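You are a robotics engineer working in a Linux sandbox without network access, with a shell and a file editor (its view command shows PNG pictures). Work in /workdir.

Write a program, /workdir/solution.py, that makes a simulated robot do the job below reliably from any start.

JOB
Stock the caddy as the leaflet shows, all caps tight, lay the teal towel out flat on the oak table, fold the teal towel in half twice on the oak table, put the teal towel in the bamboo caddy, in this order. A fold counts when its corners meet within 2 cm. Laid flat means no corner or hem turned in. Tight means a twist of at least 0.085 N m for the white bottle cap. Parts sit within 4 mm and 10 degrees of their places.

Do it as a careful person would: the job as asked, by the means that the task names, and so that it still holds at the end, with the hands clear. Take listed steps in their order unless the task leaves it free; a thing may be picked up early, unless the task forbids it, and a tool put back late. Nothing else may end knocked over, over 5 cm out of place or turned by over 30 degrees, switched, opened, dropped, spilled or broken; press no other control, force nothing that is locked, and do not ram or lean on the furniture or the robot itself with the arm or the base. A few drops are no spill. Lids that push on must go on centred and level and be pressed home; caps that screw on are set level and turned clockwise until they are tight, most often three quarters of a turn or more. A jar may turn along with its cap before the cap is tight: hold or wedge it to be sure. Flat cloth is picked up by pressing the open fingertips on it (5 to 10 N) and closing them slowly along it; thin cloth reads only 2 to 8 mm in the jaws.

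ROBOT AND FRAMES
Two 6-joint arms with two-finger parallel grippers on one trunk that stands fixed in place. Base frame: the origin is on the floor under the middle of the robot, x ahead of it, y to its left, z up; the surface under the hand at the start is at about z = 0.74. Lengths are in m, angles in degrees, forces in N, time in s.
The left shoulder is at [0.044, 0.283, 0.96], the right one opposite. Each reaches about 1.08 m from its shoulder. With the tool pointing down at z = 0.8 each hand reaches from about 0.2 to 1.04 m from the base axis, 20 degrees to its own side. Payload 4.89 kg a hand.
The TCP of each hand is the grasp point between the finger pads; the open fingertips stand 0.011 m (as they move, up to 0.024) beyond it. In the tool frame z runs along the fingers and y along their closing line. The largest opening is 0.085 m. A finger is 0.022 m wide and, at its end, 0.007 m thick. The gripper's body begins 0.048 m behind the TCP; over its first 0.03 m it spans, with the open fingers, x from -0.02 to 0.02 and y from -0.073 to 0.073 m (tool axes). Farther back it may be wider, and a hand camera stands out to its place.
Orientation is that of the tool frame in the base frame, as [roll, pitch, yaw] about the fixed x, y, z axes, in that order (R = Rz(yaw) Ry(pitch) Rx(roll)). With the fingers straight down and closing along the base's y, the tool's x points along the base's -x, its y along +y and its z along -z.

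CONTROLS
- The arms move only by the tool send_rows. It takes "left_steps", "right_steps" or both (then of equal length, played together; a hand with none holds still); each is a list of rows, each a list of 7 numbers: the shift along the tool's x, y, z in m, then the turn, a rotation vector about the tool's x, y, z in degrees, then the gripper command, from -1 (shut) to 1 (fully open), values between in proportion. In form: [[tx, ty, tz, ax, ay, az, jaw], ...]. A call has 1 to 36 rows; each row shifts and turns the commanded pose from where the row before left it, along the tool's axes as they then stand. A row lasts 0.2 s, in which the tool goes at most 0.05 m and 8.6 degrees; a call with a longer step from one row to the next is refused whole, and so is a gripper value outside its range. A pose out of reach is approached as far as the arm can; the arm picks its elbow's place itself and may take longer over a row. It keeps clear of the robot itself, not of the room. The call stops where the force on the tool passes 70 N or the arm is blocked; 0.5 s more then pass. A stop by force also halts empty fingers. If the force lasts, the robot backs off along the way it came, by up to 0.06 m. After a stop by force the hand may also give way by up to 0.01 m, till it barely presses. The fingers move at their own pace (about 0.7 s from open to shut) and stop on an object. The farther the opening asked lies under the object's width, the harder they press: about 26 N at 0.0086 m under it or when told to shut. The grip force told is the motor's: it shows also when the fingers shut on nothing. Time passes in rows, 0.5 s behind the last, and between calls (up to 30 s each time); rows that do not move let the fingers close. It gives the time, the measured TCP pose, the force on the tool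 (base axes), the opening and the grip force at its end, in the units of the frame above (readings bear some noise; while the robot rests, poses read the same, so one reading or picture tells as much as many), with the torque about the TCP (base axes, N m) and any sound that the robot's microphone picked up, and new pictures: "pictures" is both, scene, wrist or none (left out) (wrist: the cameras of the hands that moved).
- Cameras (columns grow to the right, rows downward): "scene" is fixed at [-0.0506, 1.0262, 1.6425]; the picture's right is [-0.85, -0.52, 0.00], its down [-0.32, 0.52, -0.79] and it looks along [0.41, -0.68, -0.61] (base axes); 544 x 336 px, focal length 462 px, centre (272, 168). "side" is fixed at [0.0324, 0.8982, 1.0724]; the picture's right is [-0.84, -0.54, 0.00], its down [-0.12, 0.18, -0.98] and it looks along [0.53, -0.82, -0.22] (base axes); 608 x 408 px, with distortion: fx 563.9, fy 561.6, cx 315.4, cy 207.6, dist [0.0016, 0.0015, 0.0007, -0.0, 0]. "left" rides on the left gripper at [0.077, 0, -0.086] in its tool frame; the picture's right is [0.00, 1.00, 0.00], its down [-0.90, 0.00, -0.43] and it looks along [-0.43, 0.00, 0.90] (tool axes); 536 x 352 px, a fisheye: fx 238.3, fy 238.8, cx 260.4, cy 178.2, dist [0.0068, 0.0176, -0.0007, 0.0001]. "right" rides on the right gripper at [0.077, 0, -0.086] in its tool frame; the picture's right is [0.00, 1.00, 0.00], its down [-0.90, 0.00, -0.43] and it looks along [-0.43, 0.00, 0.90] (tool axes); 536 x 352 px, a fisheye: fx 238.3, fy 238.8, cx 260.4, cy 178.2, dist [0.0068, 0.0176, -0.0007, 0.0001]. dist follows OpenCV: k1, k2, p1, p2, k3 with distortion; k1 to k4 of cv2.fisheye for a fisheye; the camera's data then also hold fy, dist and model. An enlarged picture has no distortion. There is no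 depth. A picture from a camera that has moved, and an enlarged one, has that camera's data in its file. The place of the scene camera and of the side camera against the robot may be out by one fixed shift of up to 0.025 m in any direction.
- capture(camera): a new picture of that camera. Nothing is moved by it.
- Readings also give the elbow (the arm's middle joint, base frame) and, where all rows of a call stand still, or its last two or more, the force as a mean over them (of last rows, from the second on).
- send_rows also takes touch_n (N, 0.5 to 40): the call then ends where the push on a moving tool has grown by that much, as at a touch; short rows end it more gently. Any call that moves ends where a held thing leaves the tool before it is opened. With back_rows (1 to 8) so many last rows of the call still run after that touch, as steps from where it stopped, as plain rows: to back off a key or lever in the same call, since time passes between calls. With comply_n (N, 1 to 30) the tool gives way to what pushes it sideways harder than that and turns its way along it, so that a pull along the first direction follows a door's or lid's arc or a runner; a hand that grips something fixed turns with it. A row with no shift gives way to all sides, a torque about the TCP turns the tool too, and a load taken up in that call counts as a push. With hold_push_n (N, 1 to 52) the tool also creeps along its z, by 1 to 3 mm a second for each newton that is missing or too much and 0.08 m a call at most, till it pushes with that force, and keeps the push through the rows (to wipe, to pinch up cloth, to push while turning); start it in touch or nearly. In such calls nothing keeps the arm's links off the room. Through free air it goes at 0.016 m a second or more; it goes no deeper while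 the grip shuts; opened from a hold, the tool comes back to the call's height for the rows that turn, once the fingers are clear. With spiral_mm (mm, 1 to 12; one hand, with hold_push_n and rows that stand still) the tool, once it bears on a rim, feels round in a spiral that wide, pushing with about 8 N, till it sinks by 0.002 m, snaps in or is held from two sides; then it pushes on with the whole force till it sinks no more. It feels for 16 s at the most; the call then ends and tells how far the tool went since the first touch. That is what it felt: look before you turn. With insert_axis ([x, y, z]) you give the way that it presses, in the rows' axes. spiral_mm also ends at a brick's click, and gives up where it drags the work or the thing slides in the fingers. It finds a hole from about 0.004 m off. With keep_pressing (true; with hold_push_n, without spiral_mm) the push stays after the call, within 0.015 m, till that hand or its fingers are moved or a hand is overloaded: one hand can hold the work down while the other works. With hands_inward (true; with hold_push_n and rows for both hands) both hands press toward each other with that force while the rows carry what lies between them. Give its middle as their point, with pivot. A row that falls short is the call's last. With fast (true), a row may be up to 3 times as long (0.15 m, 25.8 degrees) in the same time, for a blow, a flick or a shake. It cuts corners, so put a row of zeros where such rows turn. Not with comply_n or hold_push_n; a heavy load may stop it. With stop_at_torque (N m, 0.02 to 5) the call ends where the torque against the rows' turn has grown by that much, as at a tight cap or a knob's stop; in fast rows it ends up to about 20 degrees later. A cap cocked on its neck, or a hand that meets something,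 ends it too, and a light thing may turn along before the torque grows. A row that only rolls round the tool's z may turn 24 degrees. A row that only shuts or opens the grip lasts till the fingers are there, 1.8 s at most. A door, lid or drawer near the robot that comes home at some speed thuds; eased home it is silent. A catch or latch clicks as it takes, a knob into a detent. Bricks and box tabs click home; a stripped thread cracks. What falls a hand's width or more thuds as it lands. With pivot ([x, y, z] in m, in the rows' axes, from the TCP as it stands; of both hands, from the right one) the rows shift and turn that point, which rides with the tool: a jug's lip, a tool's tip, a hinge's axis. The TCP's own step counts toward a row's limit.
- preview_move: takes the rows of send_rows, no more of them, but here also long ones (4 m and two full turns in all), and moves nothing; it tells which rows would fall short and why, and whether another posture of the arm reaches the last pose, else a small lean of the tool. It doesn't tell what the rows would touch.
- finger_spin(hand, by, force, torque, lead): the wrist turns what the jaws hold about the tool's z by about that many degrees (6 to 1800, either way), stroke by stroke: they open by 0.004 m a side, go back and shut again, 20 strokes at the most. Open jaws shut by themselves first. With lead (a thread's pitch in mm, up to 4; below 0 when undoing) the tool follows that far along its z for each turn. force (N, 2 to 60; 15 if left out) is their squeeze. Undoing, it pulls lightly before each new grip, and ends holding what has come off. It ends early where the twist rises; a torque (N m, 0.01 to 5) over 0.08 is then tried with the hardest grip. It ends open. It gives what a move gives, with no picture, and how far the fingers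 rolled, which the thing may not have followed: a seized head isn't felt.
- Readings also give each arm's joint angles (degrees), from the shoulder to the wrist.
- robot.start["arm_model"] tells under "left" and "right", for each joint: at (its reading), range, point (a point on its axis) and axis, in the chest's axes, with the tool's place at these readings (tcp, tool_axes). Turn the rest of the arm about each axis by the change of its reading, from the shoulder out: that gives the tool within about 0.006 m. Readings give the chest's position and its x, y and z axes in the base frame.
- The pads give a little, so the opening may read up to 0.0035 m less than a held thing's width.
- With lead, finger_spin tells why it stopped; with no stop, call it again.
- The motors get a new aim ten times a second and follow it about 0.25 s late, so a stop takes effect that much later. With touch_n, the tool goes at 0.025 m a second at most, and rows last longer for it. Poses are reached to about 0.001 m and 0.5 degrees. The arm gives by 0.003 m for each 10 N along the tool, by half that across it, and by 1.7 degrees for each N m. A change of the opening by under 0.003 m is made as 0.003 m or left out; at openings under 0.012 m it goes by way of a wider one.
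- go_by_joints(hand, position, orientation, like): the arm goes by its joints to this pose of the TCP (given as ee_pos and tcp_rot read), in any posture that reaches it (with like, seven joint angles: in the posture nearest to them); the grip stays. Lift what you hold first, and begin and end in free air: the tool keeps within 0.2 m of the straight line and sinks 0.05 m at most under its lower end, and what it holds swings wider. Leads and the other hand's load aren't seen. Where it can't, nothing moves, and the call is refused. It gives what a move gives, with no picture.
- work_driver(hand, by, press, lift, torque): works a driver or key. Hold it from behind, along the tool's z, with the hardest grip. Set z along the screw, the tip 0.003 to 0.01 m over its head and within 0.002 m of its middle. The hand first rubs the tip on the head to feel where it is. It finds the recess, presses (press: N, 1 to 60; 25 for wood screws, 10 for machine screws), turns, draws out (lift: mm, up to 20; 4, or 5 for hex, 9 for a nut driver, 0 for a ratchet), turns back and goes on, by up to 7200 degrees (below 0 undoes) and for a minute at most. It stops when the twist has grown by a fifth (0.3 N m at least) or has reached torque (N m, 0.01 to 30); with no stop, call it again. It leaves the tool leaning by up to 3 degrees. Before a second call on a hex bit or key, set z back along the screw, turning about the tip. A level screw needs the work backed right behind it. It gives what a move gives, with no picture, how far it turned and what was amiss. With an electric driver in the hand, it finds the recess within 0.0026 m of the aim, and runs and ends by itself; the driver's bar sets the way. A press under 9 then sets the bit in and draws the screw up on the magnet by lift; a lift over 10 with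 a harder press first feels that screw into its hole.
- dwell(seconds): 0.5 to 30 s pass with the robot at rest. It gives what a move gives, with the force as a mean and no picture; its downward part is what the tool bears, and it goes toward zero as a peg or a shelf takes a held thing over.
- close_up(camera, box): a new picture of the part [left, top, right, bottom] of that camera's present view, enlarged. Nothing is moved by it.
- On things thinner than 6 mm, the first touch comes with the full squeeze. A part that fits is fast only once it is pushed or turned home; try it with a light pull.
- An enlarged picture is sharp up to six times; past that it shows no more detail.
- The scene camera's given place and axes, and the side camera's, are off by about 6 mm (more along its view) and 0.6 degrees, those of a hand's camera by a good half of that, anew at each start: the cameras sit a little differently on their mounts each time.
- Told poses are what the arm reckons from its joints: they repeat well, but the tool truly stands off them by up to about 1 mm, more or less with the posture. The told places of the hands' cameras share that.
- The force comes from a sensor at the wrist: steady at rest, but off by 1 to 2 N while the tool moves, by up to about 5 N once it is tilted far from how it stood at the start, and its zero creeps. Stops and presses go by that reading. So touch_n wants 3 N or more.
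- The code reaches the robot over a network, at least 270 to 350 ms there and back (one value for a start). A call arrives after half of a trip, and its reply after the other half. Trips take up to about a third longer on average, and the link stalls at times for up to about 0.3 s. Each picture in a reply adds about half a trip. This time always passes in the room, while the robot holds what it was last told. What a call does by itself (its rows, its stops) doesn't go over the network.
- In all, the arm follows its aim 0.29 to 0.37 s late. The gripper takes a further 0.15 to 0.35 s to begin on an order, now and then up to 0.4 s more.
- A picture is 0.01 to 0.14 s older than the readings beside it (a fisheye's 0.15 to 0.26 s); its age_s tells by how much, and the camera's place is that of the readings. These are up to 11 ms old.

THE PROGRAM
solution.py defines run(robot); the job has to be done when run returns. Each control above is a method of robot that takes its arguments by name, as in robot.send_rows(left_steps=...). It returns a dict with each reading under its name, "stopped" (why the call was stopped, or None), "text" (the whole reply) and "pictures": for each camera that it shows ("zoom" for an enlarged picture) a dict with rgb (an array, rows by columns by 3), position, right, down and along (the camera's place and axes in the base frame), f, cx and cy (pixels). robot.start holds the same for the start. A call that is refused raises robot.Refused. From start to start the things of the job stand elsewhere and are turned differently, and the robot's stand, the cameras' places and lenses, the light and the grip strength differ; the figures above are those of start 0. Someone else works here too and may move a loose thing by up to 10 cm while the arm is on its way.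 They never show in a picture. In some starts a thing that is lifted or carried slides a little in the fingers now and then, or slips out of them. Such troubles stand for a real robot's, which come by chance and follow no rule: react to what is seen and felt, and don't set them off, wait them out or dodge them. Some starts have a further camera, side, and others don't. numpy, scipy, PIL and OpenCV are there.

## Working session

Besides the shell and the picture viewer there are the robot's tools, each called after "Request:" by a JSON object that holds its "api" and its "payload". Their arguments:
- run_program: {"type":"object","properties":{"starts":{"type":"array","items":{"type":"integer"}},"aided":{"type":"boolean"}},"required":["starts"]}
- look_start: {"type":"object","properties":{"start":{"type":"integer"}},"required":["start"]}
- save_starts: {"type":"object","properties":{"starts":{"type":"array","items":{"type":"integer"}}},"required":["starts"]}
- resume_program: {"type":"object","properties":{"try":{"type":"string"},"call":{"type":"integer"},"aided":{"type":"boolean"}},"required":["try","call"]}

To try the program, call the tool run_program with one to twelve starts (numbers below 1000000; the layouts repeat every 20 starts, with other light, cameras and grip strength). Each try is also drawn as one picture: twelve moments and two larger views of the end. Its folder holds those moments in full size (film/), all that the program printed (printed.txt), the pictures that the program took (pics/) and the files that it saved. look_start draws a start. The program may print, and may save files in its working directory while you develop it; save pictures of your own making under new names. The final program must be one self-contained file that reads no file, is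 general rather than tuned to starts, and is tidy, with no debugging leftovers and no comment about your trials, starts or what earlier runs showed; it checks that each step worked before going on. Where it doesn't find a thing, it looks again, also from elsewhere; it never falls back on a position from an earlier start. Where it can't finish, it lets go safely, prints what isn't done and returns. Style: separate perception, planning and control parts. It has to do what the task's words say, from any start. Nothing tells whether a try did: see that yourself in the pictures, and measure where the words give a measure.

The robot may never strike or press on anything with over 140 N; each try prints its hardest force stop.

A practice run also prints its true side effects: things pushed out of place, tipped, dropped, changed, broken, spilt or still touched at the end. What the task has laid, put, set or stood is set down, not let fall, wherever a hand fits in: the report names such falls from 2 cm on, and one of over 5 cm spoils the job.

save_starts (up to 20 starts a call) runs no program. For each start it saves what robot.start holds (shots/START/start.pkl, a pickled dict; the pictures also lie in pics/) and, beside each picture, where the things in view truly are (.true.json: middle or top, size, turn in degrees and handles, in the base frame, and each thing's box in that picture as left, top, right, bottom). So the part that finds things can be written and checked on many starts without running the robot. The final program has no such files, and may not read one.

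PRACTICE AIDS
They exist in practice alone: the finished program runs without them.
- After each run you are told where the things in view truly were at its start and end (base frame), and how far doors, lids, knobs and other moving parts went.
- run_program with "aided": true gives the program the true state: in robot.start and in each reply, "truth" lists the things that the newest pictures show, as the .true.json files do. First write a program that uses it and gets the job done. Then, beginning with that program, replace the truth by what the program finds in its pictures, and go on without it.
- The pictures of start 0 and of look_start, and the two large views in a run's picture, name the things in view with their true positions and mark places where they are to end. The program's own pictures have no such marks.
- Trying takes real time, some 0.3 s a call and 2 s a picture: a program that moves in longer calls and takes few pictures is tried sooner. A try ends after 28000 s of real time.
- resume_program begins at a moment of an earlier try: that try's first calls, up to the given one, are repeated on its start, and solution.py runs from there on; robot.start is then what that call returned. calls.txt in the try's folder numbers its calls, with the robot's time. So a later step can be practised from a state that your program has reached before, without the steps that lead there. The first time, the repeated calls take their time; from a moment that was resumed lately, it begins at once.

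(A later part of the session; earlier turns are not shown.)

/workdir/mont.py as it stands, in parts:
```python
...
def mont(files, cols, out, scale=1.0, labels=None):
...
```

```bash
cd /workdir && cat src/f_plan.py src/d_table.py dev/dbg.py dev/run_flat.py dev/run_stock.py lg.sh; cat dev/exp015.py
```

```text
# ======================================================================================
# Planning: the parts
# ======================================================================================

SHOULDERS = {"left": np.array([0.06, 0.42]), "right": np.array([0.06, -0.42])}
TRAVEL_Z = TABLE_Z + 0.17   # the empty hand clears everything on and in the caddy


@dataclass
class Scene:
    """What is known of the table. `feet` holds the parts that are not in the hand."""
    caddy: Caddy
    table: TableMap = None
    towel: np.ndarray = None
    feet: dict = field(default_factory=dict)

    def others(self, *parts):
        return [(part, foot) for part, foot in self.feet.items() if part not in parts]

    def clearance(self, points, skip=()):
        """The least gap between the points and the things, all but the parts in `skip`."""
        xy, z = points[..., :2], points[..., 2]
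        grid = self.table.grid
        over_clutter = (z - grid.read(self.table.heights, xy)) / 3
        gaps = [np.hypot(self.caddy.gap(xy), np.maximum(z - CADDY_TOP_Z, 0)),
                np.maximum(grid.read(self.table.thing_gap, xy), over_clutter)]
        for part, foot in self.others(*skip):
            aside = dist(xy, foot[:2]) - part.radius
            gaps.append(np.hypot(np.maximum(aside, 0), np.maximum(z - foot[2] - part.height, 0)))
        return np.min(gaps)


def hand_points(opening):
    """Points on the outside of the fingers, the gripper's body and the camera, in the tool's frame."""
    half, tip = opening / 2, tip_length(opening)
    knuckle = max(0.062, half + 0.031)
    sections = [(0.011, half + 0.008, tip), (0.011, half + 0.012, tip - 0.02), (0.013, half + 0.018, tip - 0.04),
                (0.02, knuckle, -0.048), (0.02, knuckle, -0.078), (0.02, 0.03, -0.05), (0.04, 0.04, -0.09),
                (0.05, 0.05, -0.2)]
    points = [(sx * x, sy * y, z) for x, y, z in sections for sx in (-1, 0, 1) for sy in (-1, 1)]
    points += [(x, y, -0.068) for x in (0.05, 0.075, 0.10) for y in (-0.025, 0, 0.025)]
    return np.array(points)


def approach_opening(part):
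    return min(part.grip_width + 0.024, 0.084)


def grasp_pose(part, foot, yaw, pitch):
    """The tool's pose whose pads meet the part where an upright hand's would."""
    axes = downward(yaw, pitch)
    pad = tip_length(part.grip_width) - 0.008
    lift = part.grip_height - pad + 0.008 * np.sin(np.radians(pitch))
    return foot + vec(0, 0, lift) - pad * axes[:, 2], axes


def grasp_options(scene, part, foot, pitch):
    """Yaws at which to take the part with this pitch, the roomiest and handiest first."""
    points = hand_points(approach_opening(part))
    handy = bearing(foot[:2] - SHOULDERS["left"]) if pitch else 0.0
    options = []
    for yaw in np.arange(-120, 121, 7.5):
        position, axes = grasp_pose(part, foot, yaw, pitch)
        room = scene.clearance(position + points @ axes.T, skip=(part,))
        if room > 0.002 and abs(wrap(yaw - handy)) <= (60 if pitch else 120):
            options.append((min(room, 0.022) - 0.006 * abs(wrap(yaw - handy)) / 90, yaw))
    return [yaw for _, yaw in sorted(options, reverse=True)]


def placing_yaw(scene, hold, foot, skip=()):
    """The yaw at which the hand has the most room to set the held part down there and let go."""
    points = hand_points(hold.part.grip_width + 0.014)

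    def merit(yaw):
        position, axes = hold.pose_for(foot, yaw)
        return min(scene.clearance(position + points @ axes.T, skip), 0.022) - 0.002 * abs(yaw) / 90

    yaws = wrap(scene.caddy.yaw + np.arange(0, 360, 90.0))
    return max(yaws[np.abs(yaws) < 125], key=merit)


def carrying_height(scene, hold, start, start_yaw, goal, goal_yaw):
    """The least height of its foot at which the held part and the hand pass over everything on their way."""
    hand = hand_points(hold.part.grip_width)
    rim = at_height(hold.part.radius * heading(np.arange(0, 360, 30)), 0)
    points = []
    for share in np.linspace(0, 1, 30):
        foot = at_height(start + share * (goal - start), 0)
        position, axes = hold.pose_for(foot, start_yaw + share * (goal_yaw - start_yaw))
        points += [position + hand @ axes.T, foot + rim]
    for height in np.arange(max(start[2], goal[2]) + 0.015, TABLE_Z + 0.135, 0.005):
        if scene.clearance(np.vstack(points) + vec(0, 0, height)) >= 0.0145:
            return height
    return TABLE_Z + 0.135


def spare_place(scene, part, near):
    """A free place on the table, well within the left hand's reach, to set the part down for a new grip."""
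    grid = scene.table.grid
    room = np.min([scene.table.thing_gap, scene.table.edge_gap, scene.caddy.gap(grid.xy)]
                  + [dist(grid.xy, foot[:2]) - other.radius for other, foot in scene.others(part)], axis=0)
    reach = dist(grid.xy, SHOULDERS["left"])
    merit = np.minimum(room - part.radius, 0.05) - 0.05 * dist(grid.xy, near[:2])
    merit[(reach < 0.33) | (reach > 0.7) | (grid.xy[..., 1] < -0.12)] = -1
    return at_height(grid.xy.reshape(-1, 2)[merit.argmax()], TABLE_Z)


# ======================================================================================
# Perception: the free table
# ======================================================================================

def towel_coloured(view, rgb):
    green, blue = np.moveaxis(view.tint(rgb), -1, 0)
    return (green > 0.14) & (blue < 0.04 + 0.05 * green) & (blue > -0.3) & (rgb.max(-1) > 20)


def largest_region(mask):
    labels, count = ndimage.label(mask)
    return labels == 1 + np.argmax(np.bincount(labels.ravel(), minlength=2)[1:]) if count else mask


class TableMap:
    """Where the table top is, and where other things stand on it. Wood and the towel count as free."""

    def __init__(self, views, ignore):
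        self.grid = grid = Grid((0.05, -0.95), (1.15, 0.90), 0.005)
        points = at_height(grid.xy, TABLE_Z)
        bare, soft, count = np.zeros((3,) + grid.shape)
        for view in views:
            rgb, seen = view.sample(points), view.sees(points)
            tint = view.tint(rgb)
            depth = tint @ OAK_TINT / (OAK_TINT @ OAK_TINT)
            wood = seen & (depth > 0.55) & (depth < 1.4) & (np.abs(cross2(tint, unit(OAK_TINT))) < 0.08)
            if wood.any():
                bare += wood & (rgb[..., 1] > 0.45 * np.median(rgb[wood, 1]))
            soft += seen & towel_coloured(view, rgb)
            count += seen
        free = (bare > 0.34 * count) | ndimage.binary_dilation(soft > 0.5 * count, iterations=2)
        for part, foot in ignore:
            free |= dist(grid.xy, foot[:2]) < part.radius + 0.3 * part.height + 0.01
        free = largest_region(ndimage.binary_opening(ndimage.median_filter(free, 3), iterations=2))
        hull = cv2.convexHull(np.argwhere(free)[:, ::-1].astype(np.int32))
        top = cv2.fillConvexPoly(np.zeros(grid.shape, np.uint8), hull, 1) > 0
        self.edge_gap = ndimage.distance_transform_edt(top) * grid.cell - 0.012
        behind = grid.xy[..., 0] > grid.xy[top, 0].mean()
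        taken = ndimage.binary_opening((top | behind) & ~free, iterations=2)
        self.thing_gap = ndimage.distance_transform_edt(~taken) * grid.cell
        # Heights are unknown: a thing is taken to rise as steeply as a standing leaflet.
        inside = ndimage.distance_transform_edt(taken, sampling=(1, 3)) * grid.cell
        self.heights = TABLE_Z + taken * np.minimum(0.015 + 2.8 * inside, 0.27)
import builtins, time as _time, pickle as _pickle
np.set_printoptions(precision=4, suppress=True, linewidth=200)
_LOG=[None]; _TRUTH={}; _VIEWS=[]; _T0=_time.time()
_N={'brush':'face brush','jar':'cotton pad jar','bottle':'micellar water bottle','cover':'brush cover','lid':'bamboo jar lid','cap':'white bottle cap'}
def log(*a):
    if _LOG[0] is None: _LOG[0]=open('log.txt','a')
    builtins.print(*a,file=_LOG[0],flush=True)
def print(*a): log('PRINT',*a); builtins.print(*a)
class _Robot:
    def __init__(s,r): s.r=r; s.start=r.start; s.Refused=r.Refused; s.n=0; s._truth(r.start)
    def _truth(s,rep):
        for t in rep.get('truth',[]) or []: _TRUTH[t['name']+('_top' if 'top' in t else '')]=t
    def __getattr__(s,name):
        def call(**k):
            rep=getattr(s.r,name)(**k); s.n+=1; s._truth(rep)
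            if name=='preview_move':
                if 'fall short' in rep['text']: log(s.n,'preview',rep['text'][:160].replace('\n',' '))
            elif name=='capture': log(s.n,'look',k['camera'])
            elif name!='close_up':
                hs=[h for h in('left','right') if h+'_steps' in k or k.get('hand')==h]
                o=' '.join(f'{a}={v}' for a,v in k.items() if 'steps' not in a and a!='pictures')
                log(s.n,'t%.0f'%rep['t'],*[f"{h[0]} {np.array(rep[h+'_ee_pos'])} y{wrap(rep[h+'_tcp_rot'][2]-180):.0f} F{rep[h+'_ft_force']} T{rep[h+'_wrist_torque'][2]} w{rep[h+'_grip_width']} g{rep[h+'_gripper_force']}" for h in hs],o,'STOP:'+rep['stopped'][:110] if rep['stopped'] else '',
                    *[l[:150] for l in rep['text'].split('\n') if l and not l.startswith(('left','right','t:','chest','stopped'))])
            return rep
        return call
def _wrap(owner,name,after=None,before=None):
    f=getattr(owner,name) if isinstance(owner,type) else globals()[name]
    def g(*a,**k):
        if before: before(*a,**k)
        r=f(*a,**k)
        if after: after(r,*a,**k)
        return r
    setattr(owner,name,g) if isinstance(owner,type) else globals().__setitem__(name,g)
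def _tp(part):
    t=_TRUTH.get(_N[part.name]); return (np.array(t['centre']),t['tilt']) if t else (np.zeros(3),0)
def _keep(r,rig,hand): _VIEWS.append((rig.robot.n,hand,r.picture,r.tool_pos,r.tool_rot,r.opening,r.mount.lever,r.mount.error.copy(),list(rig.state.get('truth',[]) or [])))
_wrap(Rig,'look',_keep)
def _hold(r,view,hold,*a):
    c,tilt=_tp(hold.part); tc=(c-view.tool_pos)@view.tool_rot; up=downward(0,r.pitch).T@vec(0,0,hold.part.height/2)
    log('   HOLD',hold.part.name,'in',(hold.foot*1000).round(1),'fit',(r.foot*1000).round(1),'p%.1f'%r.pitch,'centre',((r.foot+up)*1000).round(1),'true',(tc*1000).round(1),tilt,'like %.2f'%hold_likeness(view,r))
_wrap(None,'fit_hold',_hold)
def _refit(r,s,view,part,*a):
    f=s.scene.feet[part]; log('   PART',part.name,f,'moved %.4f'%r,'err',((f-_tp(part)[0])[:2]*1000).round(1),'like',likeness(view,part,f,s.scene.others(part)))
_wrap(Stocker,'refit_part',_refit)
def _cad(r,views,*a,**k):
    t=_TRUTH.get('bamboo caddy',dict(centre=[0,0,0],yaw=0)); log('   CADDY err',((r[0].middle-t['centre'][:2])*1000).round(1),'%.1f'%wrap(r[0].yaw-90-t['yaw']),'share %.2f'%r[1],(views[0].mount.error*1000).round(1) if k.get('calibrate') else '')
_wrap(None,'fit_caddy',_cad)
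def _sp(r,views,part,*a,**k): log('   SEARCH',part.name,len(views),[('%.2f'%m,f[:2].round(3).tolist()) for m,f in r[:2]])
_wrap(None,'search_part',_sp)
def _fp(r,views,part,foot,window,standing=()):
    if foot[2]>TABLE_Z+0.005: log('   INCADDY',part.name,r,'err',((r-_tp(part)[0])[:2]*1000).round(1),'like',likeness(views[0],part,r,standing))
_wrap(None,'fit_part',_fp)
def _rel(r,s):
    s.rig.look('left'); b,c=[_TRUTH.get(_N[k],dict(yaw=0,foot_top_z=0)) for k in('bottle','cap')]; log('   CAPREL',b['yaw'],wrap(c['yaw']-b['yaw']),c['foot_top_z'])
_wrap(Stocker,'tighten_cap',_rel)
for _n in('stand','push_on','screw_on','recover','set_aside'): _wrap(Stocker,_n,before=lambda s,*a,_n=_n:log('==',_n,*[p.name for p in a]))
_wrap(Stocker,'press_top',lambda r,*a:log('   PROUD %.4f'%r))
_wrap(Stocker,'choose_grasp',lambda r,*a:log('   GRASP',r))
_wrap(None,'carrying_height',lambda r,*a:log('   CARRY %.3f'%r))
def _tc():
    t=_TRUTH.get('teal towel'); return (np.array(t['own_corners']),t['lies_open']) if t else (np.zeros((4,3)),0)
_PIC=[]
def _outl(r,o,view,middle,half,z):
    c,lo=_tc(); g=Grid.around(middle,min(half,0.27),0.0015); im=np.ascontiguousarray(view.sample(at_height(g.xy,z))[::-1,::-1].clip(0,255).astype(np.uint8))
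    h=min(half,0.27); px=lambda p:(int(round((middle[1]+h-p[1])/0.0015)),int(round((middle[0]+h-p[0])/0.0015)))
    for p in c: cv2.circle(im,px(p),2,(255,255,0),-1)
    for k in o.corners: cv2.putText(im,'%.1f'%k.doubt,px(k.point),0,0.4,(0,0,0),1)
    cv2.putText(im,'%.2f/%.2f'%(o.area/0.09,lo),(4,14),0,0.5,(255,255,255),1)
    _PIC.append((im,px)); cv2.imwrite('o%02d.png'%len(_PIC),im[...,::-1])
    log('   OUTLINE',len(_PIC),'area %.3f'%(o.area/0.09),'open',lo,'whole',o.whole,'flat',o.flat_corners() is not None,c.tolist())
_wrap(Outline,'__init__',_outl)
def _pin(s,pinches,*a,**k):
    if not _PIC: return
    im,px=_PIC[-1]
    for h,p in pinches.items():
        d=0.02*heading(p.yaw+90); cv2.line(im,px(p.point-d),px(p.point+d),(255,0,0) if h=='right' else (0,0,255),2)
    cv2.imwrite('o%02d.png'%len(_PIC),im[...,::-1])
_wrap(TowelHandler,'pinch',before=_pin)
for _n in('pull','spread','recover','fold_first','fold_second','stow'):
    if hasattr(TowelHandler,_n): _wrap(TowelHandler,_n,before=lambda s,*a,_n=_n:log('==',_n,a[-1] if _n in('pull','spread') else ''))
_wrap(None,'work_spot',lambda r,*a:log('   SPOT',r))
_wrap(None,'spreading_options',lambda r,*a:log('   OPTS',[('%.2f'%c,w) for c,p,w in r[:4]]))
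_run=run
def run(robot):
    try: _run(_Robot(robot))
    except Exception:
        import traceback; log(traceback.format_exc()); builtins.print(traceback.format_exc()[-300:])
    finally:
        _pickle.dump(_VIEWS,open('views.pkl','wb')); log('real %.0f s'%(_time.time()-_T0))
        for k,t in _TRUTH.items():
            if k in _N.values(): log('END',k,t['centre'],t['tilt'],t['foot_top_z'])
def run(robot):
    rig = Rig(robot)
    scene = survey(rig)
    TowelHandler(rig, scene).flatten()
def run(robot):
    rig = Rig(robot)
    scene = survey(rig)
    Stocker(rig, scene).stock()
    rig.travel({"left": (vec(scene.caddy.place((0.09, 0)), 1.0), downward())}, opening=0.085); rig.look("left")
#!/bin/bash
# lg.sh RUN_START [from to width]
f=$1; [ -f "$f" ] || f=$(ls -d runs/*_start$1* | tail -1)/log.txt
sed -E 's/ +/ /g; s/STOP:stopped in row ([0-9]+) \((left|right) hand\): the force on the tool ch[^;]*/TOUCH/; s/np.float64//g; s/array//g; s/(\.[0-9]{4})[0-9]+/\1/g; s/hold_push_n/push/; s/touch_n/tch/' "$f" | sed -n "${2:-1},${3:-\$}p" | cut -c1-${4:-170}
def lean(f,deg): return Rot.from_rotvec(V(-f[1],f[0],0)*deg,degrees=True).as_matrix()
def tip(p,z,R): return V(p[0],p[1],TZ+z)-0.024*R[:,2]
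def carry(A,G,E,f,t1,zend,peak=0.115):
    W=[(0.06,0.025,0),(0.18,0.055,.1),(0.38,0.10,.4),(0.58,peak,.7),(0.8,0.08,1)]
    def wp(h,t,z,ta):
        R=lean(f,t1*ta)@down(G[h][1]); return (tip(G[h][0]+(E[h]-G[h][0])*t,z,R),R,None)
    A.path({h:[wp(h,*x) for x in W] for h in G},step=0.02); tc(A)
    A.path({h:[wp(h,1,zend,1)] for h in G},step=0.015,pictures='wrist'); tc(A)
    A.path({h:[(None,None,0.025)] for h in G},pictures='wrist'); tc(A)
    A.path({h:[(A.pos(h)-A.R(h)[:,2]*0.07,None,None)] for h in G})
def run(robot):
    A=Arms(robot); T=Towel(A)
    P=T.look(); C=quad(P)
    o=np.argsort(C[:,0]); near=C[o[:2]]; far=C[o[2:]]; near=near[np.argsort(-near[:,1])]; far=far[np.argsort(-far[:,1])]
    f=unit(near.mean(0)-far.mean(0)); G={}
    for k,h in enumerate(('left','right')):
        G[h]=(near[k]-0.02*f+0.022*unit(near[1-k]-near[k]),yaw_for(f,(-90,90)[k]))
    pinch2(A,G); 
    d=0.30-0.044; y=-0.35; xF=0.36; sg={'left':1,'right':-1}
    def both(W,**kw): A.path({h:[(V(x,y+sg[h]*d/2,TZ+0.024+z),down(-90*sg[h]),None) for x,z in W] for h in G},**kw); return tc(A)
    both([(0.38,0.08),(0.40,0.2),(xF-0.02,0.285)],step=0.03)
    both([(xF+0.01,0.268),(xF+0.06,0.258),(xF+0.11,0.235),(xF+0.15,0.17),(xF+0.15,0.125)],step=0.02,pictures='wrist')
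    c=both([(xF+0.10,0.09)],step=0.02)[:,:2]
    m=c[[0,1]].mean(0); j=unit(c[0]-c[1]); f=V(-j[1],j[0]); print(m,j,f)
    E={h:m+sg[h]*j*d/2-0.030*f for h in G}
    A.path({h:[(V(*(E[h]-0.02*f),TZ+0.024+0.045),down(yaw_for(f,-90*sg[h])),None),(V(*E[h],TZ+0.024+0.014),None,None)] for h in G},step=0.015,pictures='wrist'); tc(A)
    A.path({h:[(None,None,0.03)] for h in G},pictures='wrist'); tc(A)
    A.path({h:[(A.pos(h)+V(0,0,0.07),None,None)] for h in G})
    P=T.look(V(0.42,-0.36),z=0.95); T.show(); C=quad(P)
    o=np.argsort(C[:,1]); a=C[o[:2]].mean(0); b=C[o[2:]].mean(0); f=unit(b-a); h='right'
    G={h:(a+0.027*f,yaw_for(f,0))}
    pinch2(A,G,0.04,8); A.cap(h); c1=tc(A); sh=(c1-T.tr)[[0,3],:2].mean(0)
    carry(A,G,{h:b+sh-0.045*f},f,50,0.03)
    P=T.look(V(0.40,-0.29),z=0.9); T.show()
```

Request:
{"api": "run_program", "payload": {"starts": [20,21,22,23,24,25,26,27,28,29], "aided": true}}

```text
start 20: the program ran to its end; ended at 169 s after 64 calls; force stops 0; side effects: none; picture: runs/030_start20/film.png
truly, at the start (base frame, m): micellar water bottle middle [0.655, 0.315, 0.791], turned -21.0 degrees; cotton pad jar middle [0.704, 0.429, 0.773], turned -92.0 degrees; face brush middle [0.652, 0.24, 0.787], turned -131.0 degrees; white bottle cap middle [0.651, 0.1, 0.749], turned -39.0 degrees; bamboo jar lid middle [0.537, 0.36, 0.747], turned -105.0 degrees; brush cover middle [0.341, 0.321, 0.753], turned -180.0 degrees; teal towel middle [0.502, -0.344, 0.758], its own corners [[0.534, -0.282, 0.743], [0.533, -0.4, 0.743], [0.441, -0.49, 0.743], [0.466, -0.247, 0.743]], 40% lying open; oak table top [0.588, 0.03, 0.74], turned -90.0 degrees; bamboo caddy top [0.388, 0.175, 0.75], turned -90.0 degrees; leaflet middle [0.807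, 0.152, 0.873], turned -89.0 degrees; dust cover middle [0.553, 0.545, 0.745], turned -90.0 degrees; bamboo caddy middle [0.428, 0.175, 0.756], turned -90.0 degrees; purple colour pan middle [0.473, 0.545, 0.745], turned -90.0 degrees; dust cover middle [0.553, 0.62, 0.745], turned -90.0 degrees; leaflet middle [0.727, 0.71, 0.873], turned -90.0 degrees
truly, at the end (base frame, m): micellar water bottle middle [0.655, 0.315, 0.791], turned -21.0 degrees; cotton pad jar middle [0.704, 0.429, 0.773], turned -92.0 degrees; face brush middle [0.652, 0.24, 0.787], turned -131.0 degrees; white bottle cap middle [0.651, 0.1, 0.749], turned -39.0 degrees; bamboo jar lid middle [0.537, 0.36, 0.747], turned -105.0 degrees; brush cover middle [0.341, 0.321, 0.753], turned -180.0 degrees; teal towel middle [0.503, -0.156, 0.743], its own corners [[0.651, -0.302, 0.743], [0.356, -0.3, 0.749], [0.358, -0.006, 0.743], [0.652, -0.008, 0.743]], 98% lying open; oak table top [0.588, 0.03, 0.74], turned -90.0 degrees; bamboo caddy top [0.388, 0.175, 0.75], turned -90.0 degrees; bamboo caddy middle [0.428, 0.175, 0.756], turned -90.0 degrees; purple colour pan middle [0.473, 0.545, 0.745], turned -90.0 degrees; orange colour pan middle [0.393, 0.545, 0.745], turned -90.0 degrees; leaflet middle [0.807, 0.152, 0.873], turned -89.0 degrees

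start 21: the program ran to its end; ended at 218 s after 79 calls; force stops 0; side effects: none; picture: runs/030_start21/film.png
truly, at the start (base frame, m): micellar water bottle middle [0.674, 0.394, 0.791], turned 44.0 degrees; cotton pad jar middle [0.508, 0.339, 0.773], turned -162.0 degrees; face brush middle [0.599, 0.128, 0.787], turned 10.0 degrees; white bottle cap middle [0.445, 0.274, 0.749], turned 81.0 degrees; bamboo jar lid middle [0.63, 0.015, 0.747], turned -172.0 degrees; brush cover middle [0.594, 0.261, 0.753], turned -71.0 degrees; teal towel middle [0.587, -0.405, 0.758], its own corners [[0.606, -0.329, 0.743], [0.616, -0.456, 0.743], [0.547, -0.552, 0.77], [0.553, -0.312, 0.743]], 37% lying open; oak table top [0.588, -0.02, 0.74], turned -90.0 degrees; bamboo caddy top [0.367, 0.104, 0.75], turned -86.0 degrees; bamboo caddy middle [0.407, 0.106, 0.756], turned -86.0 degrees; leaflet middle [0.812, 0.083, 0.873], turned -90.0 degrees; dust cover middle [0.553, 0.495, 0.745], turned -90.0 degrees; purple colour pan middle [0.473, 0.495, 0.745], turned -90.0 degrees
truly, at the end (base frame, m): micellar water bottle middle [0.674, 0.394, 0.791], turned 44.0 degrees; cotton pad jar middle [0.508, 0.339, 0.773], turned -162.0 degrees; face brush middle [0.599, 0.128, 0.787], turned 10.0 degrees; white bottle cap middle [0.445, 0.274, 0.749], turned 81.0 degrees; bamboo jar lid middle [0.63, 0.015, 0.747], turned -172.0 degrees; brush cover middle [0.594, 0.261, 0.753], turned -71.0 degrees; teal towel middle [0.501, -0.231, 0.743], its own corners [[0.647, -0.378, 0.743], [0.354, -0.381, 0.743], [0.353, -0.083, 0.743], [0.65, -0.086, 0.743]], 100% lying open; oak table top [0.588, -0.02, 0.74], turned -90.0 degrees; bamboo caddy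 top [0.367, 0.104, 0.75], turned -86.0 degrees; bamboo caddy middle [0.407, 0.106, 0.756], turned -86.0 degrees

start 22: the program ran to its end; ended at 146 s after 55 calls; force stops 0; side effects: none; picture: runs/030_start22/film.png
truly, at the start (base frame, m): micellar water bottle middle [0.416, 0.35, 0.791], turned 89.0 degrees; cotton pad jar middle [0.379, 0.436, 0.773], turned -20.0 degrees; face brush middle [0.724, 0.352, 0.787], turned -5.0 degrees; white bottle cap middle [0.47, 0.431, 0.749], turned 93.0 degrees; bamboo jar lid middle [0.606, 0.446, 0.747], turned 156.0 degrees; brush cover middle [0.667, 0.223, 0.753], turned -99.0 degrees; teal towel middle [0.608, -0.428, 0.761], its own corners [[0.632, -0.336, 0.743], [0.667, -0.448, 0.743], [0.651, -0.488, 0.754], [0.537, -0.365, 0.743]], 34% lying open; oak table top [0.638, 0.03, 0.74], turned -90.0 degrees; bamboo caddy top [0.438, 0.175, 0.75], turned -90.0 degrees; leaflet middle [0.864, 0.184, 0.873], turned -90.0 degrees; bamboo caddy middle [0.478, 0.175, 0.756], turned -90.0 degrees; dust cover middle [0.603, 0.545, 0.745], turned -90.0 degrees; purple colour pan middle [0.523, 0.545, 0.745], turned -90.0 degrees; dust cover middle [0.603, 0.62, 0.745], turned -90.0 degrees; orange colour pan middle [0.443, 0.545, 0.745], turned -90.0 degrees; pink colour pan middle [0.523, 0.62, 0.745], turned -90.0 degrees
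truly, at the end (base frame, m): micellar water bottle middle [0.416, 0.35, 0.791], turned 89.0 degrees; cotton pad jar middle [0.379, 0.436, 0.773], turned -20.0 degrees; face brush middle [0.724, 0.352, 0.787], turned -5.0 degrees; white bottle cap middle [0.47, 0.431, 0.749], turned 93.0 degrees; bamboo jar lid middle [0.606, 0.446, 0.747], turned 156.0 degrees; brush cover middle [0.667, 0.223, 0.753], turned -99.0 degrees; teal towel middle [0.514, -0.175, 0.743], its own corners [[0.647, -0.329, 0.743], [0.358, -0.315, 0.745], [0.371, -0.027, 0.743], [0.668, -0.033, 0.743]], 98% lying open; oak table top [0.638, 0.03, 0.74], turned -90.0 degrees; bamboo caddy top [0.438, 0.175, 0.75], turned -90.0 degrees; bamboo caddy middle [0.478, 0.175, 0.756], turned -90.0 degrees; orange colour pan middle [0.443, 0.545, 0.745], turned -90.0 degrees

start 23: the program ran to its end; ended at 175 s after 64 calls; force stops 0; side effects: none; picture: runs/030_start23/film.png
truly, at the start (base frame, m): micellar water bottle middle [0.475, 0.453, 0.791], turned 126.0 degrees; cotton pad jar middle [0.624, 0.426, 0.773], turned -106.0 degrees; face brush middle [0.73, 0.29, 0.787], turned -58.0 degrees; white bottle cap middle [0.554, 0.438, 0.749], turned 43.0 degrees; bamboo jar lid middle [0.716, 0.421, 0.747], turned -23.0 degrees; brush cover middle [0.73, 0.145, 0.753], turned -118.0 degrees; teal towel middle [0.629, -0.336, 0.759], its own corners [[0.657, -0.256, 0.743], [0.651, -0.38, 0.743], [0.59, -0.483, 0.765], [0.593, -0.241, 0.743]], 36% lying open; oak table top [0.688, 0.08, 0.74], turned -90.0 degrees; bamboo caddy top [0.488, 0.225, 0.75], turned -90.0 degrees; bamboo caddy middle [0.528, 0.225, 0.756], turned -90.0 degrees; leaflet middle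 [0.899, 0.211, 0.873], turned -89.0 degrees; dust cover middle [0.653, 0.595, 0.745], turned -90.0 degrees; purple colour pan middle [0.573, 0.595, 0.745], turned -90.0 degrees; orange colour pan middle [0.493, 0.595, 0.745], turned -90.0 degrees; dust cover middle [0.653, 0.67, 0.745], turned -90.0 degrees; pink colour pan middle [0.573, 0.67, 0.745], turned -90.0 degrees
truly, at the end (base frame, m): micellar water bottle middle [0.475, 0.453, 0.791], turned 126.0 degrees; cotton pad jar middle [0.624, 0.426, 0.773], turned -106.0 degrees; face brush middle [0.73, 0.29, 0.787], turned -58.0 degrees; white bottle cap middle [0.554, 0.438, 0.749], turned 43.0 degrees; bamboo jar lid middle [0.716, 0.421, 0.747], turned -23.0 degrees; brush cover middle [0.73, 0.145, 0.753], turned -118.0 degrees; teal towel middle [0.58, -0.103, 0.743], its own corners [[0.444, 0.055, 0.744], [0.737, 0.031, 0.746], [0.722, -0.257, 0.743], [0.427, -0.242, 0.743]], 99% lying open; oak table top [0.688, 0.08, 0.74], turned -90.0 degrees; bamboo caddy top [0.488, 0.225, 0.75], turned -90.0 degrees; bamboo caddy middle [0.528, 0.225, 0.756], turned -90.0 degrees; orange colour pan middle [0.493, 0.595, 0.745], turned -90.0 degrees; dust cover middle [0.418, 0.595, 0.745], turned -90.0 degrees

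start 24: the program ran to its end; ended at 211 s after 80 calls; force stops 0; side effects: none; picture: runs/030_start24/film.png
truly, at the start (base frame, m): micellar water bottle middle [0.486, 0.394, 0.791], turned 164.0 degrees; cotton pad jar middle [0.496, 0.274, 0.773], turned -118.0 degrees; face brush middle [0.57, 0.281, 0.787], turned 118.0 degrees; white bottle cap middle [0.371, 0.276, 0.749], turned 45.0 degrees; bamboo jar lid middle [0.586, 0.38, 0.747], turned -142.0 degrees; brush cover middle [0.674, 0.131, 0.753], turned -154.0 degrees; teal towel middle [0.573, -0.402, 0.759], its own corners [[0.589, -0.326, 0.743], [0.619, -0.45, 0.743], [0.557, -0.569, 0.745], [0.522, -0.328, 0.743]], 40% lying open; oak table top [0.638, -0.02, 0.74], turned -90.0 degrees; bamboo caddy top [0.5, 0.017, 0.75], turned -6.0 degrees; leaflet middle [0.844, 0.08, 0.873], turned -86.0 degrees; dust cover middle [0.603, 0.495, 0.745], turned -90.0 degrees; bamboo caddy middle [0.505, 0.057, 0.756], turned -6.0 degrees; purple colour pan middle [0.523, 0.495, 0.745], turned -90.0 degrees; dust cover middle [0.603, 0.57, 0.745], turned -90.0 degrees; orange colour pan middle [0.443, 0.495, 0.745], turned -90.0 degrees; pink colour pan middle [0.523, 0.57, 0.745], turned -90.0 degrees
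truly, at the end (base frame, m): micellar water bottle middle [0.486, 0.394, 0.791], turned 164.0 degrees; cotton pad jar middle [0.496, 0.274, 0.773], turned -118.0 degrees; face brush middle [0.57, 0.281, 0.787], turned 118.0 degrees; white bottle cap middle [0.371, 0.276, 0.749], turned 45.0 degrees; bamboo jar lid middle [0.586, 0.38, 0.747], turned -142.0 degrees; brush cover middle [0.674, 0.131, 0.753], turned -154.0 degrees; teal towel middle [0.509, -0.334, 0.743], its own corners [[0.649, -0.181, 0.743], [0.662, -0.478, 0.743], [0.366, -0.483, 0.744], [0.357, -0.193, 0.743]], 100% lying open; oak table top [0.638, -0.02, 0.74], turned -90.0 degrees; bamboo caddy top [0.5, 0.017, 0.75], turned -6.0 degrees; bamboo caddy middle [0.505, 0.057, 0.756], turned -6.0 degrees

start 25: the program ran to its end; ended at 125 s after 50 calls; force stops 0; side effects: none; picture: runs/030_start25/film.png
truly, at the start (base frame, m): micellar water bottle middle [0.377, 0.391, 0.791], turned 171.0 degrees; cotton pad jar middle [0.51, 0.424, 0.773], turned -108.0 degrees; face brush middle [0.613, 0.33, 0.787], turned -102.0 degrees; white bottle cap middle [0.5, 0.315, 0.749], turned 42.0 degrees; bamboo jar lid middle [0.664, -0.048, 0.747], turned -80.0 degrees; brush cover middle [0.683, 0.15, 0.753], turned -74.0 degrees; teal towel middle [0.605, -0.447, 0.759], its own corners [[0.627, -0.362, 0.743], [0.642, -0.499, 0.743], [0.638, -0.561, 0.76], [0.57, -0.37, 0.743]], 32% lying open; oak table top [0.638, -0.02, 0.74], turned -90.0 degrees; bamboo caddy top [0.438, 0.125, 0.75], turned -90.0 degrees; bamboo caddy middle [0.478, 0.125, 0.756], turned -90.0 degrees; dust cover middle [0.603, 0.495, 0.745], turned -90.0 degrees; leaflet middle [0.866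, 0.135, 0.873], turned -88.0 degrees; purple colour pan middle [0.523, 0.495, 0.745], turned -90.0 degrees; orange colour pan middle [0.443, 0.495, 0.745], turned -90.0 degrees; dust cover middle [0.603, 0.57, 0.745], turned -90.0 degrees; pink colour pan middle [0.523, 0.57, 0.745], turned -90.0 degrees
truly, at the end (base frame, m): micellar water bottle middle [0.377, 0.391, 0.791], turned 171.0 degrees; cotton pad jar middle [0.51, 0.424, 0.773], turned -108.0 degrees; face brush middle [0.613, 0.33, 0.787], turned -102.0 degrees; white bottle cap middle [0.5, 0.315, 0.749], turned 42.0 degrees; bamboo jar lid middle [0.664, -0.048, 0.747], turned -80.0 degrees; brush cover middle [0.683, 0.15, 0.753], turned -74.0 degrees; teal towel middle [0.512, -0.217, 0.743], its own corners [[0.649, -0.066, 0.76], [0.664, -0.36, 0.747], [0.373, -0.373, 0.743], [0.357, -0.081, 0.743]], 100% lying open; oak table top [0.638, -0.02, 0.74], turned -90.0 degrees; bamboo caddy top [0.438, 0.125, 0.75], turned -90.0 degrees; bamboo caddy middle [0.478, 0.125, 0.756], turned -90.0 degrees; orange colour pan middle [0.443, 0.495, 0.745], turned -90.0 degrees

start 26: the program ran to its end; ended at 131 s after 54 calls; force stops 0; side effects: none; picture: runs/030_start26/film.png
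truly, at the start (base frame, m): micellar water bottle middle [0.606, 0.348, 0.791], turned -39.0 degrees; cotton pad jar middle [0.464, 0.365, 0.773], turned 171.0 degrees; face brush middle [0.625, 0.256, 0.787], turned 60.0 degrees; white bottle cap middle [0.576, 0.431, 0.749], turned -61.0 degrees; bamboo jar lid middle [0.339, 0.449, 0.747], turned 106.0 degrees; brush cover middle [0.624, 0.157, 0.753], turned -166.0 degrees; teal towel middle [0.564, -0.401, 0.76], its own corners [[0.588, -0.311, 0.745], [0.612, -0.447, 0.743], [0.567, -0.538, 0.784], [0.474, -0.309, 0.743]], 39% lying open; oak table top [0.588, 0.03, 0.74], turned -90.0 degrees; bamboo caddy top [0.388, 0.175, 0.75], turned -90.0 degrees; leaflet middle [0.784, 0.086, 0.873], turned -93.0 degrees; dust cover middle [0.553, 0.545, 0.745], turned -90.0 degrees; bamboo caddy middle [0.428, 0.175, 0.756], turned -90.0 degrees; purple colour pan middle [0.473, 0.545, 0.745], turned -90.0 degrees; dust cover middle [0.553, 0.62, 0.745], turned -90.0 degrees; orange colour pan middle [0.393, 0.545, 0.745], turned -90.0 degrees; pink colour pan middle [0.473, 0.62, 0.745], turned -90.0 degrees
truly, at the end (base frame, m): micellar water bottle middle [0.606, 0.348, 0.791], turned -39.0 degrees; cotton pad jar middle [0.464, 0.365, 0.773], turned 171.0 degrees; face brush middle [0.625, 0.256, 0.787], turned 60.0 degrees; white bottle cap middle [0.576, 0.431, 0.749], turned -61.0 degrees; bamboo jar lid middle [0.339, 0.449, 0.747], turned 106.0 degrees; brush cover middle [0.624, 0.157, 0.753], turned -166.0 degrees; teal towel middle [0.482, -0.108, 0.743], its own corners [[0.617, 0.046, 0.748], [0.637, -0.248, 0.743], [0.344, -0.267, 0.745], [0.326, 0.025, 0.744]], 100% lying open; oak table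 top [0.588, 0.03, 0.74], turned -90.0 degrees; bamboo caddy top [0.388, 0.175, 0.75], turned -90.0 degrees; bamboo caddy middle [0.428, 0.175, 0.756], turned -90.0 degrees; purple colour pan middle [0.473, 0.545, 0.745], turned -90.0 degrees; orange colour pan middle [0.393, 0.545, 0.745], turned -90.0 degrees; dust cover middle [0.553, 0.545, 0.745], turned -90.0 degrees; dust cover middle [0.318, 0.545, 0.745], turned -90.0 degrees

start 27: the program ran to its end; ended at 245 s after 95 calls; force stops 0; side effects: none; picture: runs/030_start27/film.png
truly, at the start (base frame, m): micellar water bottle middle [0.408, 0.305, 0.791], turned -96.0 degrees; cotton pad jar middle [0.523, 0.337, 0.773], turned 180.0 degrees; face brush middle [0.493, -0.061, 0.787], turned -169.0 degrees; white bottle cap middle [0.627, 0.257, 0.749], turned 180.0 degrees; bamboo jar lid middle [0.311, 0.314, 0.747], turned -150.0 degrees; brush cover middle [0.482, 0.412, 0.753], turned 77.0 degrees; teal towel middle [0.58, -0.429, 0.758], its own corners [[0.595, -0.346, 0.743], [0.63, -0.472, 0.742], [0.569, -0.591, 0.758], [0.541, -0.359, 0.743]], 39% lying open; oak table top [0.588, -0.02, 0.74], turned -90.0 degrees; bamboo caddy top [0.388, 0.125, 0.75], turned -90.0 degrees; leaflet middle [0.78, 0.205, 0.873], turned -95.0 degrees; bamboo caddy middle [0.428, 0.125, 0.756], turned -90.0 degrees; dust cover middle [0.553, 0.495, 0.745], turned -90.0 degrees; purple colour pan middle [0.473, 0.495, 0.745], turned -90.0 degrees
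truly, at the end (base frame, m): micellar water bottle middle [0.408, 0.305, 0.791], turned -96.0 degrees; cotton pad jar middle [0.523, 0.337, 0.773], turned 180.0 degrees; face brush middle [0.493, -0.062, 0.787], turned -169.0 degrees; white bottle cap middle [0.627, 0.257, 0.749], turned 180.0 degrees; bamboo jar lid middle [0.311, 0.314, 0.747], turned -150.0 degrees; brush cover middle [0.482, 0.412, 0.753], turned 77.0 degrees; teal towel middle [0.493, -0.235, 0.743], its own corners [[0.64, -0.088, 0.75], [0.64, -0.382, 0.743], [0.345, -0.385, 0.743], [0.344, -0.09, 0.744]], 100% lying open; oak table top [0.588, -0.02, 0.74], turned -90.0 degrees; bamboo caddy top [0.388, 0.125, 0.75], turned -90.0 degrees; bamboo caddy middle [0.428, 0.125, 0.756], turned -90.0 degrees; leaflet middle [0.78, 0.205, 0.873], turned -95.0 degrees
setback: the towel is not in the fingers

start 28: the program ran to its end; ended at 135 s after 54 calls; force stops 0; side effects: none; picture: runs/030_start28/film.png
truly, at the start (base frame, m): micellar water bottle middle [0.634, 0.338, 0.791], turned 43.0 degrees; cotton pad jar middle [0.716, 0.218, 0.773], turned -112.0 degrees; face brush middle [0.566, 0.354, 0.787], turned 61.0 degrees; white bottle cap middle [0.673, 0.088, 0.749], turned 155.0 degrees; bamboo jar lid middle [0.491, 0.371, 0.747], turned -48.0 degrees; brush cover middle [0.411, 0.281, 0.753], turned 94.0 degrees; teal towel middle [0.562, -0.438, 0.76], its own corners [[0.58, -0.358, 0.747], [0.605, -0.484, 0.743], [0.553, -0.584, 0.775], [0.467, -0.343, 0.743]], 40% lying open; oak table top [0.638, -0.02, 0.74], turned -90.0 degrees; bamboo caddy top [0.438, 0.125, 0.75], turned -90.0 degrees; bamboo caddy middle [0.478, 0.125, 0.756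], turned -90.0 degrees; leaflet middle [0.867, 0.12, 0.873], turned -90.0 degrees; dust cover middle [0.603, 0.495, 0.745], turned -90.0 degrees; purple colour pan middle [0.523, 0.495, 0.745], turned -90.0 degrees; yellow dish middle [0.673, -0.67, 0.751], turned -90.0 degrees; orange colour pan middle [0.443, 0.495, 0.745], turned -90.0 degrees; hair claw middle [0.518, -0.68, 0.792], turned -20.0 degrees
truly, at the end (base frame, m): micellar water bottle middle [0.634, 0.338, 0.791], turned 43.0 degrees; cotton pad jar middle [0.716, 0.218, 0.773], turned -112.0 degrees; face brush middle [0.566, 0.354, 0.787], turned 61.0 degrees; white bottle cap middle [0.673, 0.088, 0.749], turned 155.0 degrees; bamboo jar lid middle [0.491, 0.371, 0.747], turned -48.0 degrees; brush cover middle [0.411, 0.281, 0.753], turned 94.0 degrees; teal towel middle [0.515, -0.212, 0.743], its own corners [[0.652, -0.058, 0.745], [0.667, -0.355, 0.743], [0.373, -0.365, 0.743], [0.361, -0.073, 0.743]], 99% lying open; oak table top [0.638, -0.02, 0.74], turned -90.0 degrees; bamboo caddy top [0.438, 0.125, 0.75], turned -90.0 degrees; bamboo caddy middle [0.478, 0.125, 0.756], turned -90.0 degrees; orange colour pan middle [0.443, 0.495, 0.745], turned -90.0 degrees

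start 29: the program ran to its end; ended at 130 s after 55 calls; force stops 0; side effects: none; picture: runs/030_start29/film.png
truly, at the start (base frame, m): micellar water bottle middle [0.326, 0.535, 0.791], turned 147.0 degrees; cotton pad jar middle [0.565, 0.067, 0.773], turned 163.0 degrees; face brush middle [0.491, 0.446, 0.787], turned 22.0 degrees; white bottle cap middle [0.411, 0.519, 0.749], turned 2.0 degrees; bamboo jar lid middle [0.531, 0.554, 0.747], turned 61.0 degrees; brush cover middle [0.615, 0.331, 0.753], turned -70.0 degrees; teal towel middle [0.531, -0.326, 0.76], its own corners [[0.543, -0.241, 0.743], [0.578, -0.367, 0.742], [0.569, -0.405, 0.782], [0.444, -0.23, 0.743]], 34% lying open; oak table top [0.588, 0.13, 0.74], turned -90.0 degrees; bamboo caddy top [0.388, 0.275, 0.75], turned -90.0 degrees; bamboo caddy middle [0.428, 0.275, 0.756], turned -90.0 degrees; leaflet middle [0.82, 0.349, 0.873], turned -90.0 degrees; dust cover middle [0.553, 0.645, 0.745], turned -90.0 degrees; purple colour pan middle [0.473, 0.645, 0.745], turned -90.0 degrees; orange colour pan middle [0.393, 0.645, 0.745], turned -90.0 degrees
truly, at the end (base frame, m): micellar water bottle middle [0.326, 0.535, 0.791], turned 147.0 degrees; cotton pad jar middle [0.565, 0.067, 0.773], turned 163.0 degrees; face brush middle [0.491, 0.446, 0.787], turned 22.0 degrees; white bottle cap middle [0.411, 0.519, 0.749], turned 2.0 degrees; bamboo jar lid middle [0.531, 0.554, 0.747], turned 61.0 degrees; brush cover middle [0.615, 0.331, 0.753], turned -70.0 degrees; teal towel middle [0.483, -0.095, 0.744], its own corners [[0.621, 0.046, 0.764], [0.635, -0.239, 0.743], [0.341, -0.246, 0.743], [0.332, 0.048, 0.744]], 99% lying open; oak table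 top [0.588, 0.13, 0.74], turned -90.0 degrees; bamboo caddy top [0.388, 0.275, 0.75], turned -90.0 degrees; bamboo caddy middle [0.428, 0.275, 0.756], turned -90.0 degrees; leaflet middle [0.82, 0.349, 0.873], turned -90.0 degrees
```

```bash
cd /workdir && for s in 20 21 22 23 24 25 26 27 28 29; do echo $s $(ls runs/030_start$s/ | grep -c '^o'); grep -E 'OUTLINE|==|real|OPTS' runs/030_start$s/log.txt | cut -c1-75; done; cat mont.py
```

```text
20 4
   OUTLINE 1 area 0.394 open 0.4 whole True flat False [[0.534, -0.282, 0.7
   OPTS [('2.00', 1), ('2.71', 1), ('2.74', 1), ('3.43', 1)]
== pull [0.0555 0.9985]
   OUTLINE 2 area 0.533 open 0.55 whole True flat False [[0.536, -0.158, 0.
   OPTS [('0.69', -1), ('1.28', -1), ('2.17', 1), ('2.31', -1)]
== spread -1
   OUTLINE 3 area 0.926 open 0.97 whole True flat False [[0.623, -0.304, 0.
   OPTS [('0.22', 1), ('0.87', -1), ('0.88', 1), ('1.10', -1)]
== spread 1
   OUTLINE 4 area 0.971 open 0.98 whole True flat True [[0.651, -0.302, 0.7
real 342 s
21 5
   OUTLINE 1 area 0.371 open 0.37 whole True flat False [[0.606, -0.329, 0.
   OPTS [('1.14', -1), ('2.62', 1)]
== pull [-0.3727  0.9279]
   OUTLINE 2 area 0.548 open 0.57 whole True flat False [[0.538, -0.205, 0.
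   OPTS [('1.15', -1), ('1.17', -1), ('2.18', 1), ('2.35', -1)]
== spread -1
   OUTLINE 3 area 0.743 open 0.78 whole True flat False [[0.502, -0.102, 0.
   OPTS [('0.92', -1), ('1.10', 1), ('1.26', -1), ('3.71', 1)]
== spread -1
   OUTLINE 4 area 0.938 open 0.97 whole True flat False [[0.622, -0.385, 0.
   OPTS [('0.25', 1), ('0.86', -1), ('0.98', 1), ('0.98', -1)]
== spread 1
   OUTLINE 5 area 0.966 open 1.0 whole True flat True [[0.647, -0.378, 0.74
real 521 s
22 3
   OUTLINE 1 area 0.346 open 0.34 whole True flat False [[0.632, -0.336, 0.
   OPTS []
== pull [-0.2723  0.9622]
   OUTLINE 2 area 0.684 open 0.71 whole True flat False [[0.628, -0.19, 0.7
   OPTS [('0.43', -1), ('0.71', -1), ('2.78', 1)]
== spread -1
   OUTLINE 3 area 0.942 open 0.98 whole True flat True [[0.647, -0.329, 0.7
real 322 s
23 4
   OUTLINE 1 area 0.354 open 0.36 whole True flat False [[0.657, -0.256, 0.
   OPTS [('2.92', 1), ('3.17', 1)]
== pull [-0.1685  0.9857]
   OUTLINE 2 area 0.425 open 0.45 whole True flat False [[0.546, 0.068, 0.7
   OPTS [('1.55', -1), ('1.96', -1), ('1.98', -1), ('1.98', 1)]
== spread -1
   OUTLINE 3 area 0.748 open 0.78 whole True flat False [[0.571, 0.069, 0.7
   OPTS [('0.95', 1), ('1.07', -1), ('1.32', -1), ('1.72', 1)]
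== spread 1
   OUTLINE 4 area 0.949 open 0.99 whole True flat True [[0.444, 0.055, 0.74
real 393 s
24 5
   OUTLINE 1 area 0.397 open 0.4 whole True flat False [[0.589, -0.326, 0.7
   OPTS [('3.77', 1), ('4.13', 1), ('4.51', 1)]
== pull [-0.3819  0.9242]
   OUTLINE 2 area 0.561 open 0.59 whole True flat False [[0.584, -0.316, 0.
   OPTS [('1.16', -1), ('2.45', 1)]
== spread -1
   OUTLINE 3 area 0.719 open 0.75 whole True flat False [[0.526, -0.248, 0.
   OPTS [('1.64', 1), ('1.65', -1), ('3.05', 1), ('3.12', -1)]
== spread 1
   OUTLINE 4 area 0.893 open 0.93 whole True flat False [[0.618, -0.172, 0.
   OPTS [('0.37', -1), ('0.61', 1), ('1.44', 1), ('1.46', -1)]
== spread -1
   OUTLINE 5 area 0.958 open 1.0 whole True flat True [[0.649, -0.181, 0.74
real 475 s
25 3
   OUTLINE 1 area 0.299 open 0.32 whole True flat False [[0.627, -0.362, 0.
   OPTS []
== pull [-0.3057  0.9521]
   OUTLINE 2 area 0.707 open 0.73 whole True flat False [[0.537, -0.112, 0.
   OPTS [('0.28', -1), ('0.44', -1), ('1.66', 1), ('2.41', 1)]
== spread -1
   OUTLINE 3 area 0.966 open 1.0 whole True flat True [[0.649, -0.066, 0.76
real 276 s
26 3
   OUTLINE 1 area 0.382 open 0.39 whole True flat False [[0.588, -0.311, 0.
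   OPTS [('2.52', 1), ('2.97', 1)]
== pull [-0.1762  0.9843]
   OUTLINE 2 area 0.713 open 0.74 whole True flat False [[0.564, -0.194, 0.
   OPTS [('0.32', -1), ('0.42', -1), ('0.81', 1), ('3.20', 1)]
== spread -1
   OUTLINE 3 area 0.959 open 1.0 whole True flat True [[0.617, 0.046, 0.748
real 264 s
27 6
   OUTLINE 1 area 0.386 open 0.39 whole True flat False [[0.595, -0.346, 0.
   OPTS []
== pull [-0.2978  0.9546]
   OUTLINE 2 area 0.457 open 0.47 whole True flat False [[0.542, -0.157, 0.
   OPTS [('1.95', 1), ('2.00', 1)]
== spread 1
== recover 
   OUTLINE 3 area 0.488 open 0.5 whole True flat False [[0.542, -0.157, 0.7
   OPTS [('2.61', 1), ('2.62', 1), ('2.71', -1)]
== pull [ 0.4419 -0.8971]
   OUTLINE 4 area 0.552 open 0.57 whole True flat False [[0.542, -0.157, 0.
   OPTS [('1.78', -1), ('1.91', 1), ('3.15', 1)]
== spread 1
   OUTLINE 5 area 0.805 open 0.83 whole True flat False [[0.605, -0.137, 0.
   OPTS [('0.08', -1), ('0.80', -1), ('1.16', 1), ('1.97', 1)]
== spread -1
   OUTLINE 6 area 0.971 open 1.0 whole True flat True [[0.64, -0.088, 0.75]
real 548 s
28 3
   OUTLINE 1 area 0.401 open 0.4 whole True flat False [[0.58, -0.358, 0.74
   OPTS [('2.12', 1), ('3.27', 1)]
== pull [-0.0798  0.9968]
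   OUTLINE 2 area 0.658 open 0.68 whole True flat False [[0.565, -0.266, 0.
   OPTS [('0.22', -1), ('0.57', -1), ('1.10', 1), ('2.22', 1)]
== spread -1
   OUTLINE 3 area 0.959 open 0.99 whole True flat True [[0.652, -0.058, 0.7
real 300 s
29 3
   OUTLINE 1 area 0.332 open 0.34 whole True flat False [[0.543, -0.241, 0.
   OPTS [('1.85', 1), ('2.33', 1), ('2.57', 1), ('3.24', 1)]
== pull [-0.078  0.997]
   OUTLINE 2 area 0.684 open 0.71 whole True flat False [[0.55, -0.109, 0.7
   OPTS [('0.34', -1), ('0.46', -1), ('1.22', 1), ('3.58', 1)]
== spread -1
   OUTLINE 3 area 0.965 open 0.99 whole True flat True [[0.621, 0.046, 0.76
real 265 s
import cv2, numpy as np, sys
def mont(files, cols, out, scale=1.0, labels=None):
    ims=[cv2.imread(f) if isinstance(f,str) else f for f in files]
    ims=[cv2.resize(i,None,fx=scale,fy=scale,interpolation=cv2.INTER_AREA if scale<1 else cv2.INTER_CUBIC) if i is not None else np.zeros((10,10,3),np.uint8) for i in ims]
    h=max(i.shape[0] for i in ims); w=max(i.shape[1] for i in ims)
    rows=(len(ims)+cols-1)//cols
    M=np.zeros((rows*h,cols*w,3),np.uint8)
    for k,i in enumerate(ims):
        r,c=divmod(k,cols); M[r*h:r*h+i.shape[0],c*w:c*w+i.shape[1]]=i
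        if labels: cv2.putText(M,str(labels[k]),(c*w+4,r*h+16),0,0.5,(0,255,255),1)
    cv2.imwrite(out,M)
if __name__=='__main__':
    out=sys.argv[1]; cols=int(sys.argv[2]); sc=float(sys.argv[3]); f=sys.argv[4:]
    mont(f,cols,out,sc,[x.split('/')[-1][:-4] for x in f])
```

```bash
cd /workdir && cat > om2.py <<'E'
import sys,glob,cv2,numpy as np
from mont import mont
run=sys.argv[1]; starts=sys.argv[2].split(','); sc=float(sys.argv[3]) if len(sys.argv)>3 else 0.7
lo=int(sys.argv[4]) if len(sys.argv)>4 else 0
F=[sorted(glob.glob(f'runs/{run}_start{s}/o*.png'))[lo:] for s in starts]
n=max(map(len,F)); files=[];labels=[]
for s,f in zip(starts,F):
    files+=f+[np.zeros((10,10,3),np.uint8)]*(n-len(f)); labels+=['        '*2+s]+['']*(n-1)
mont(files,n,'v/m.png',sc,labels)
E
python3 om2.py 030 20,21,23,24,27 0.72
```

```text
(no output)
```

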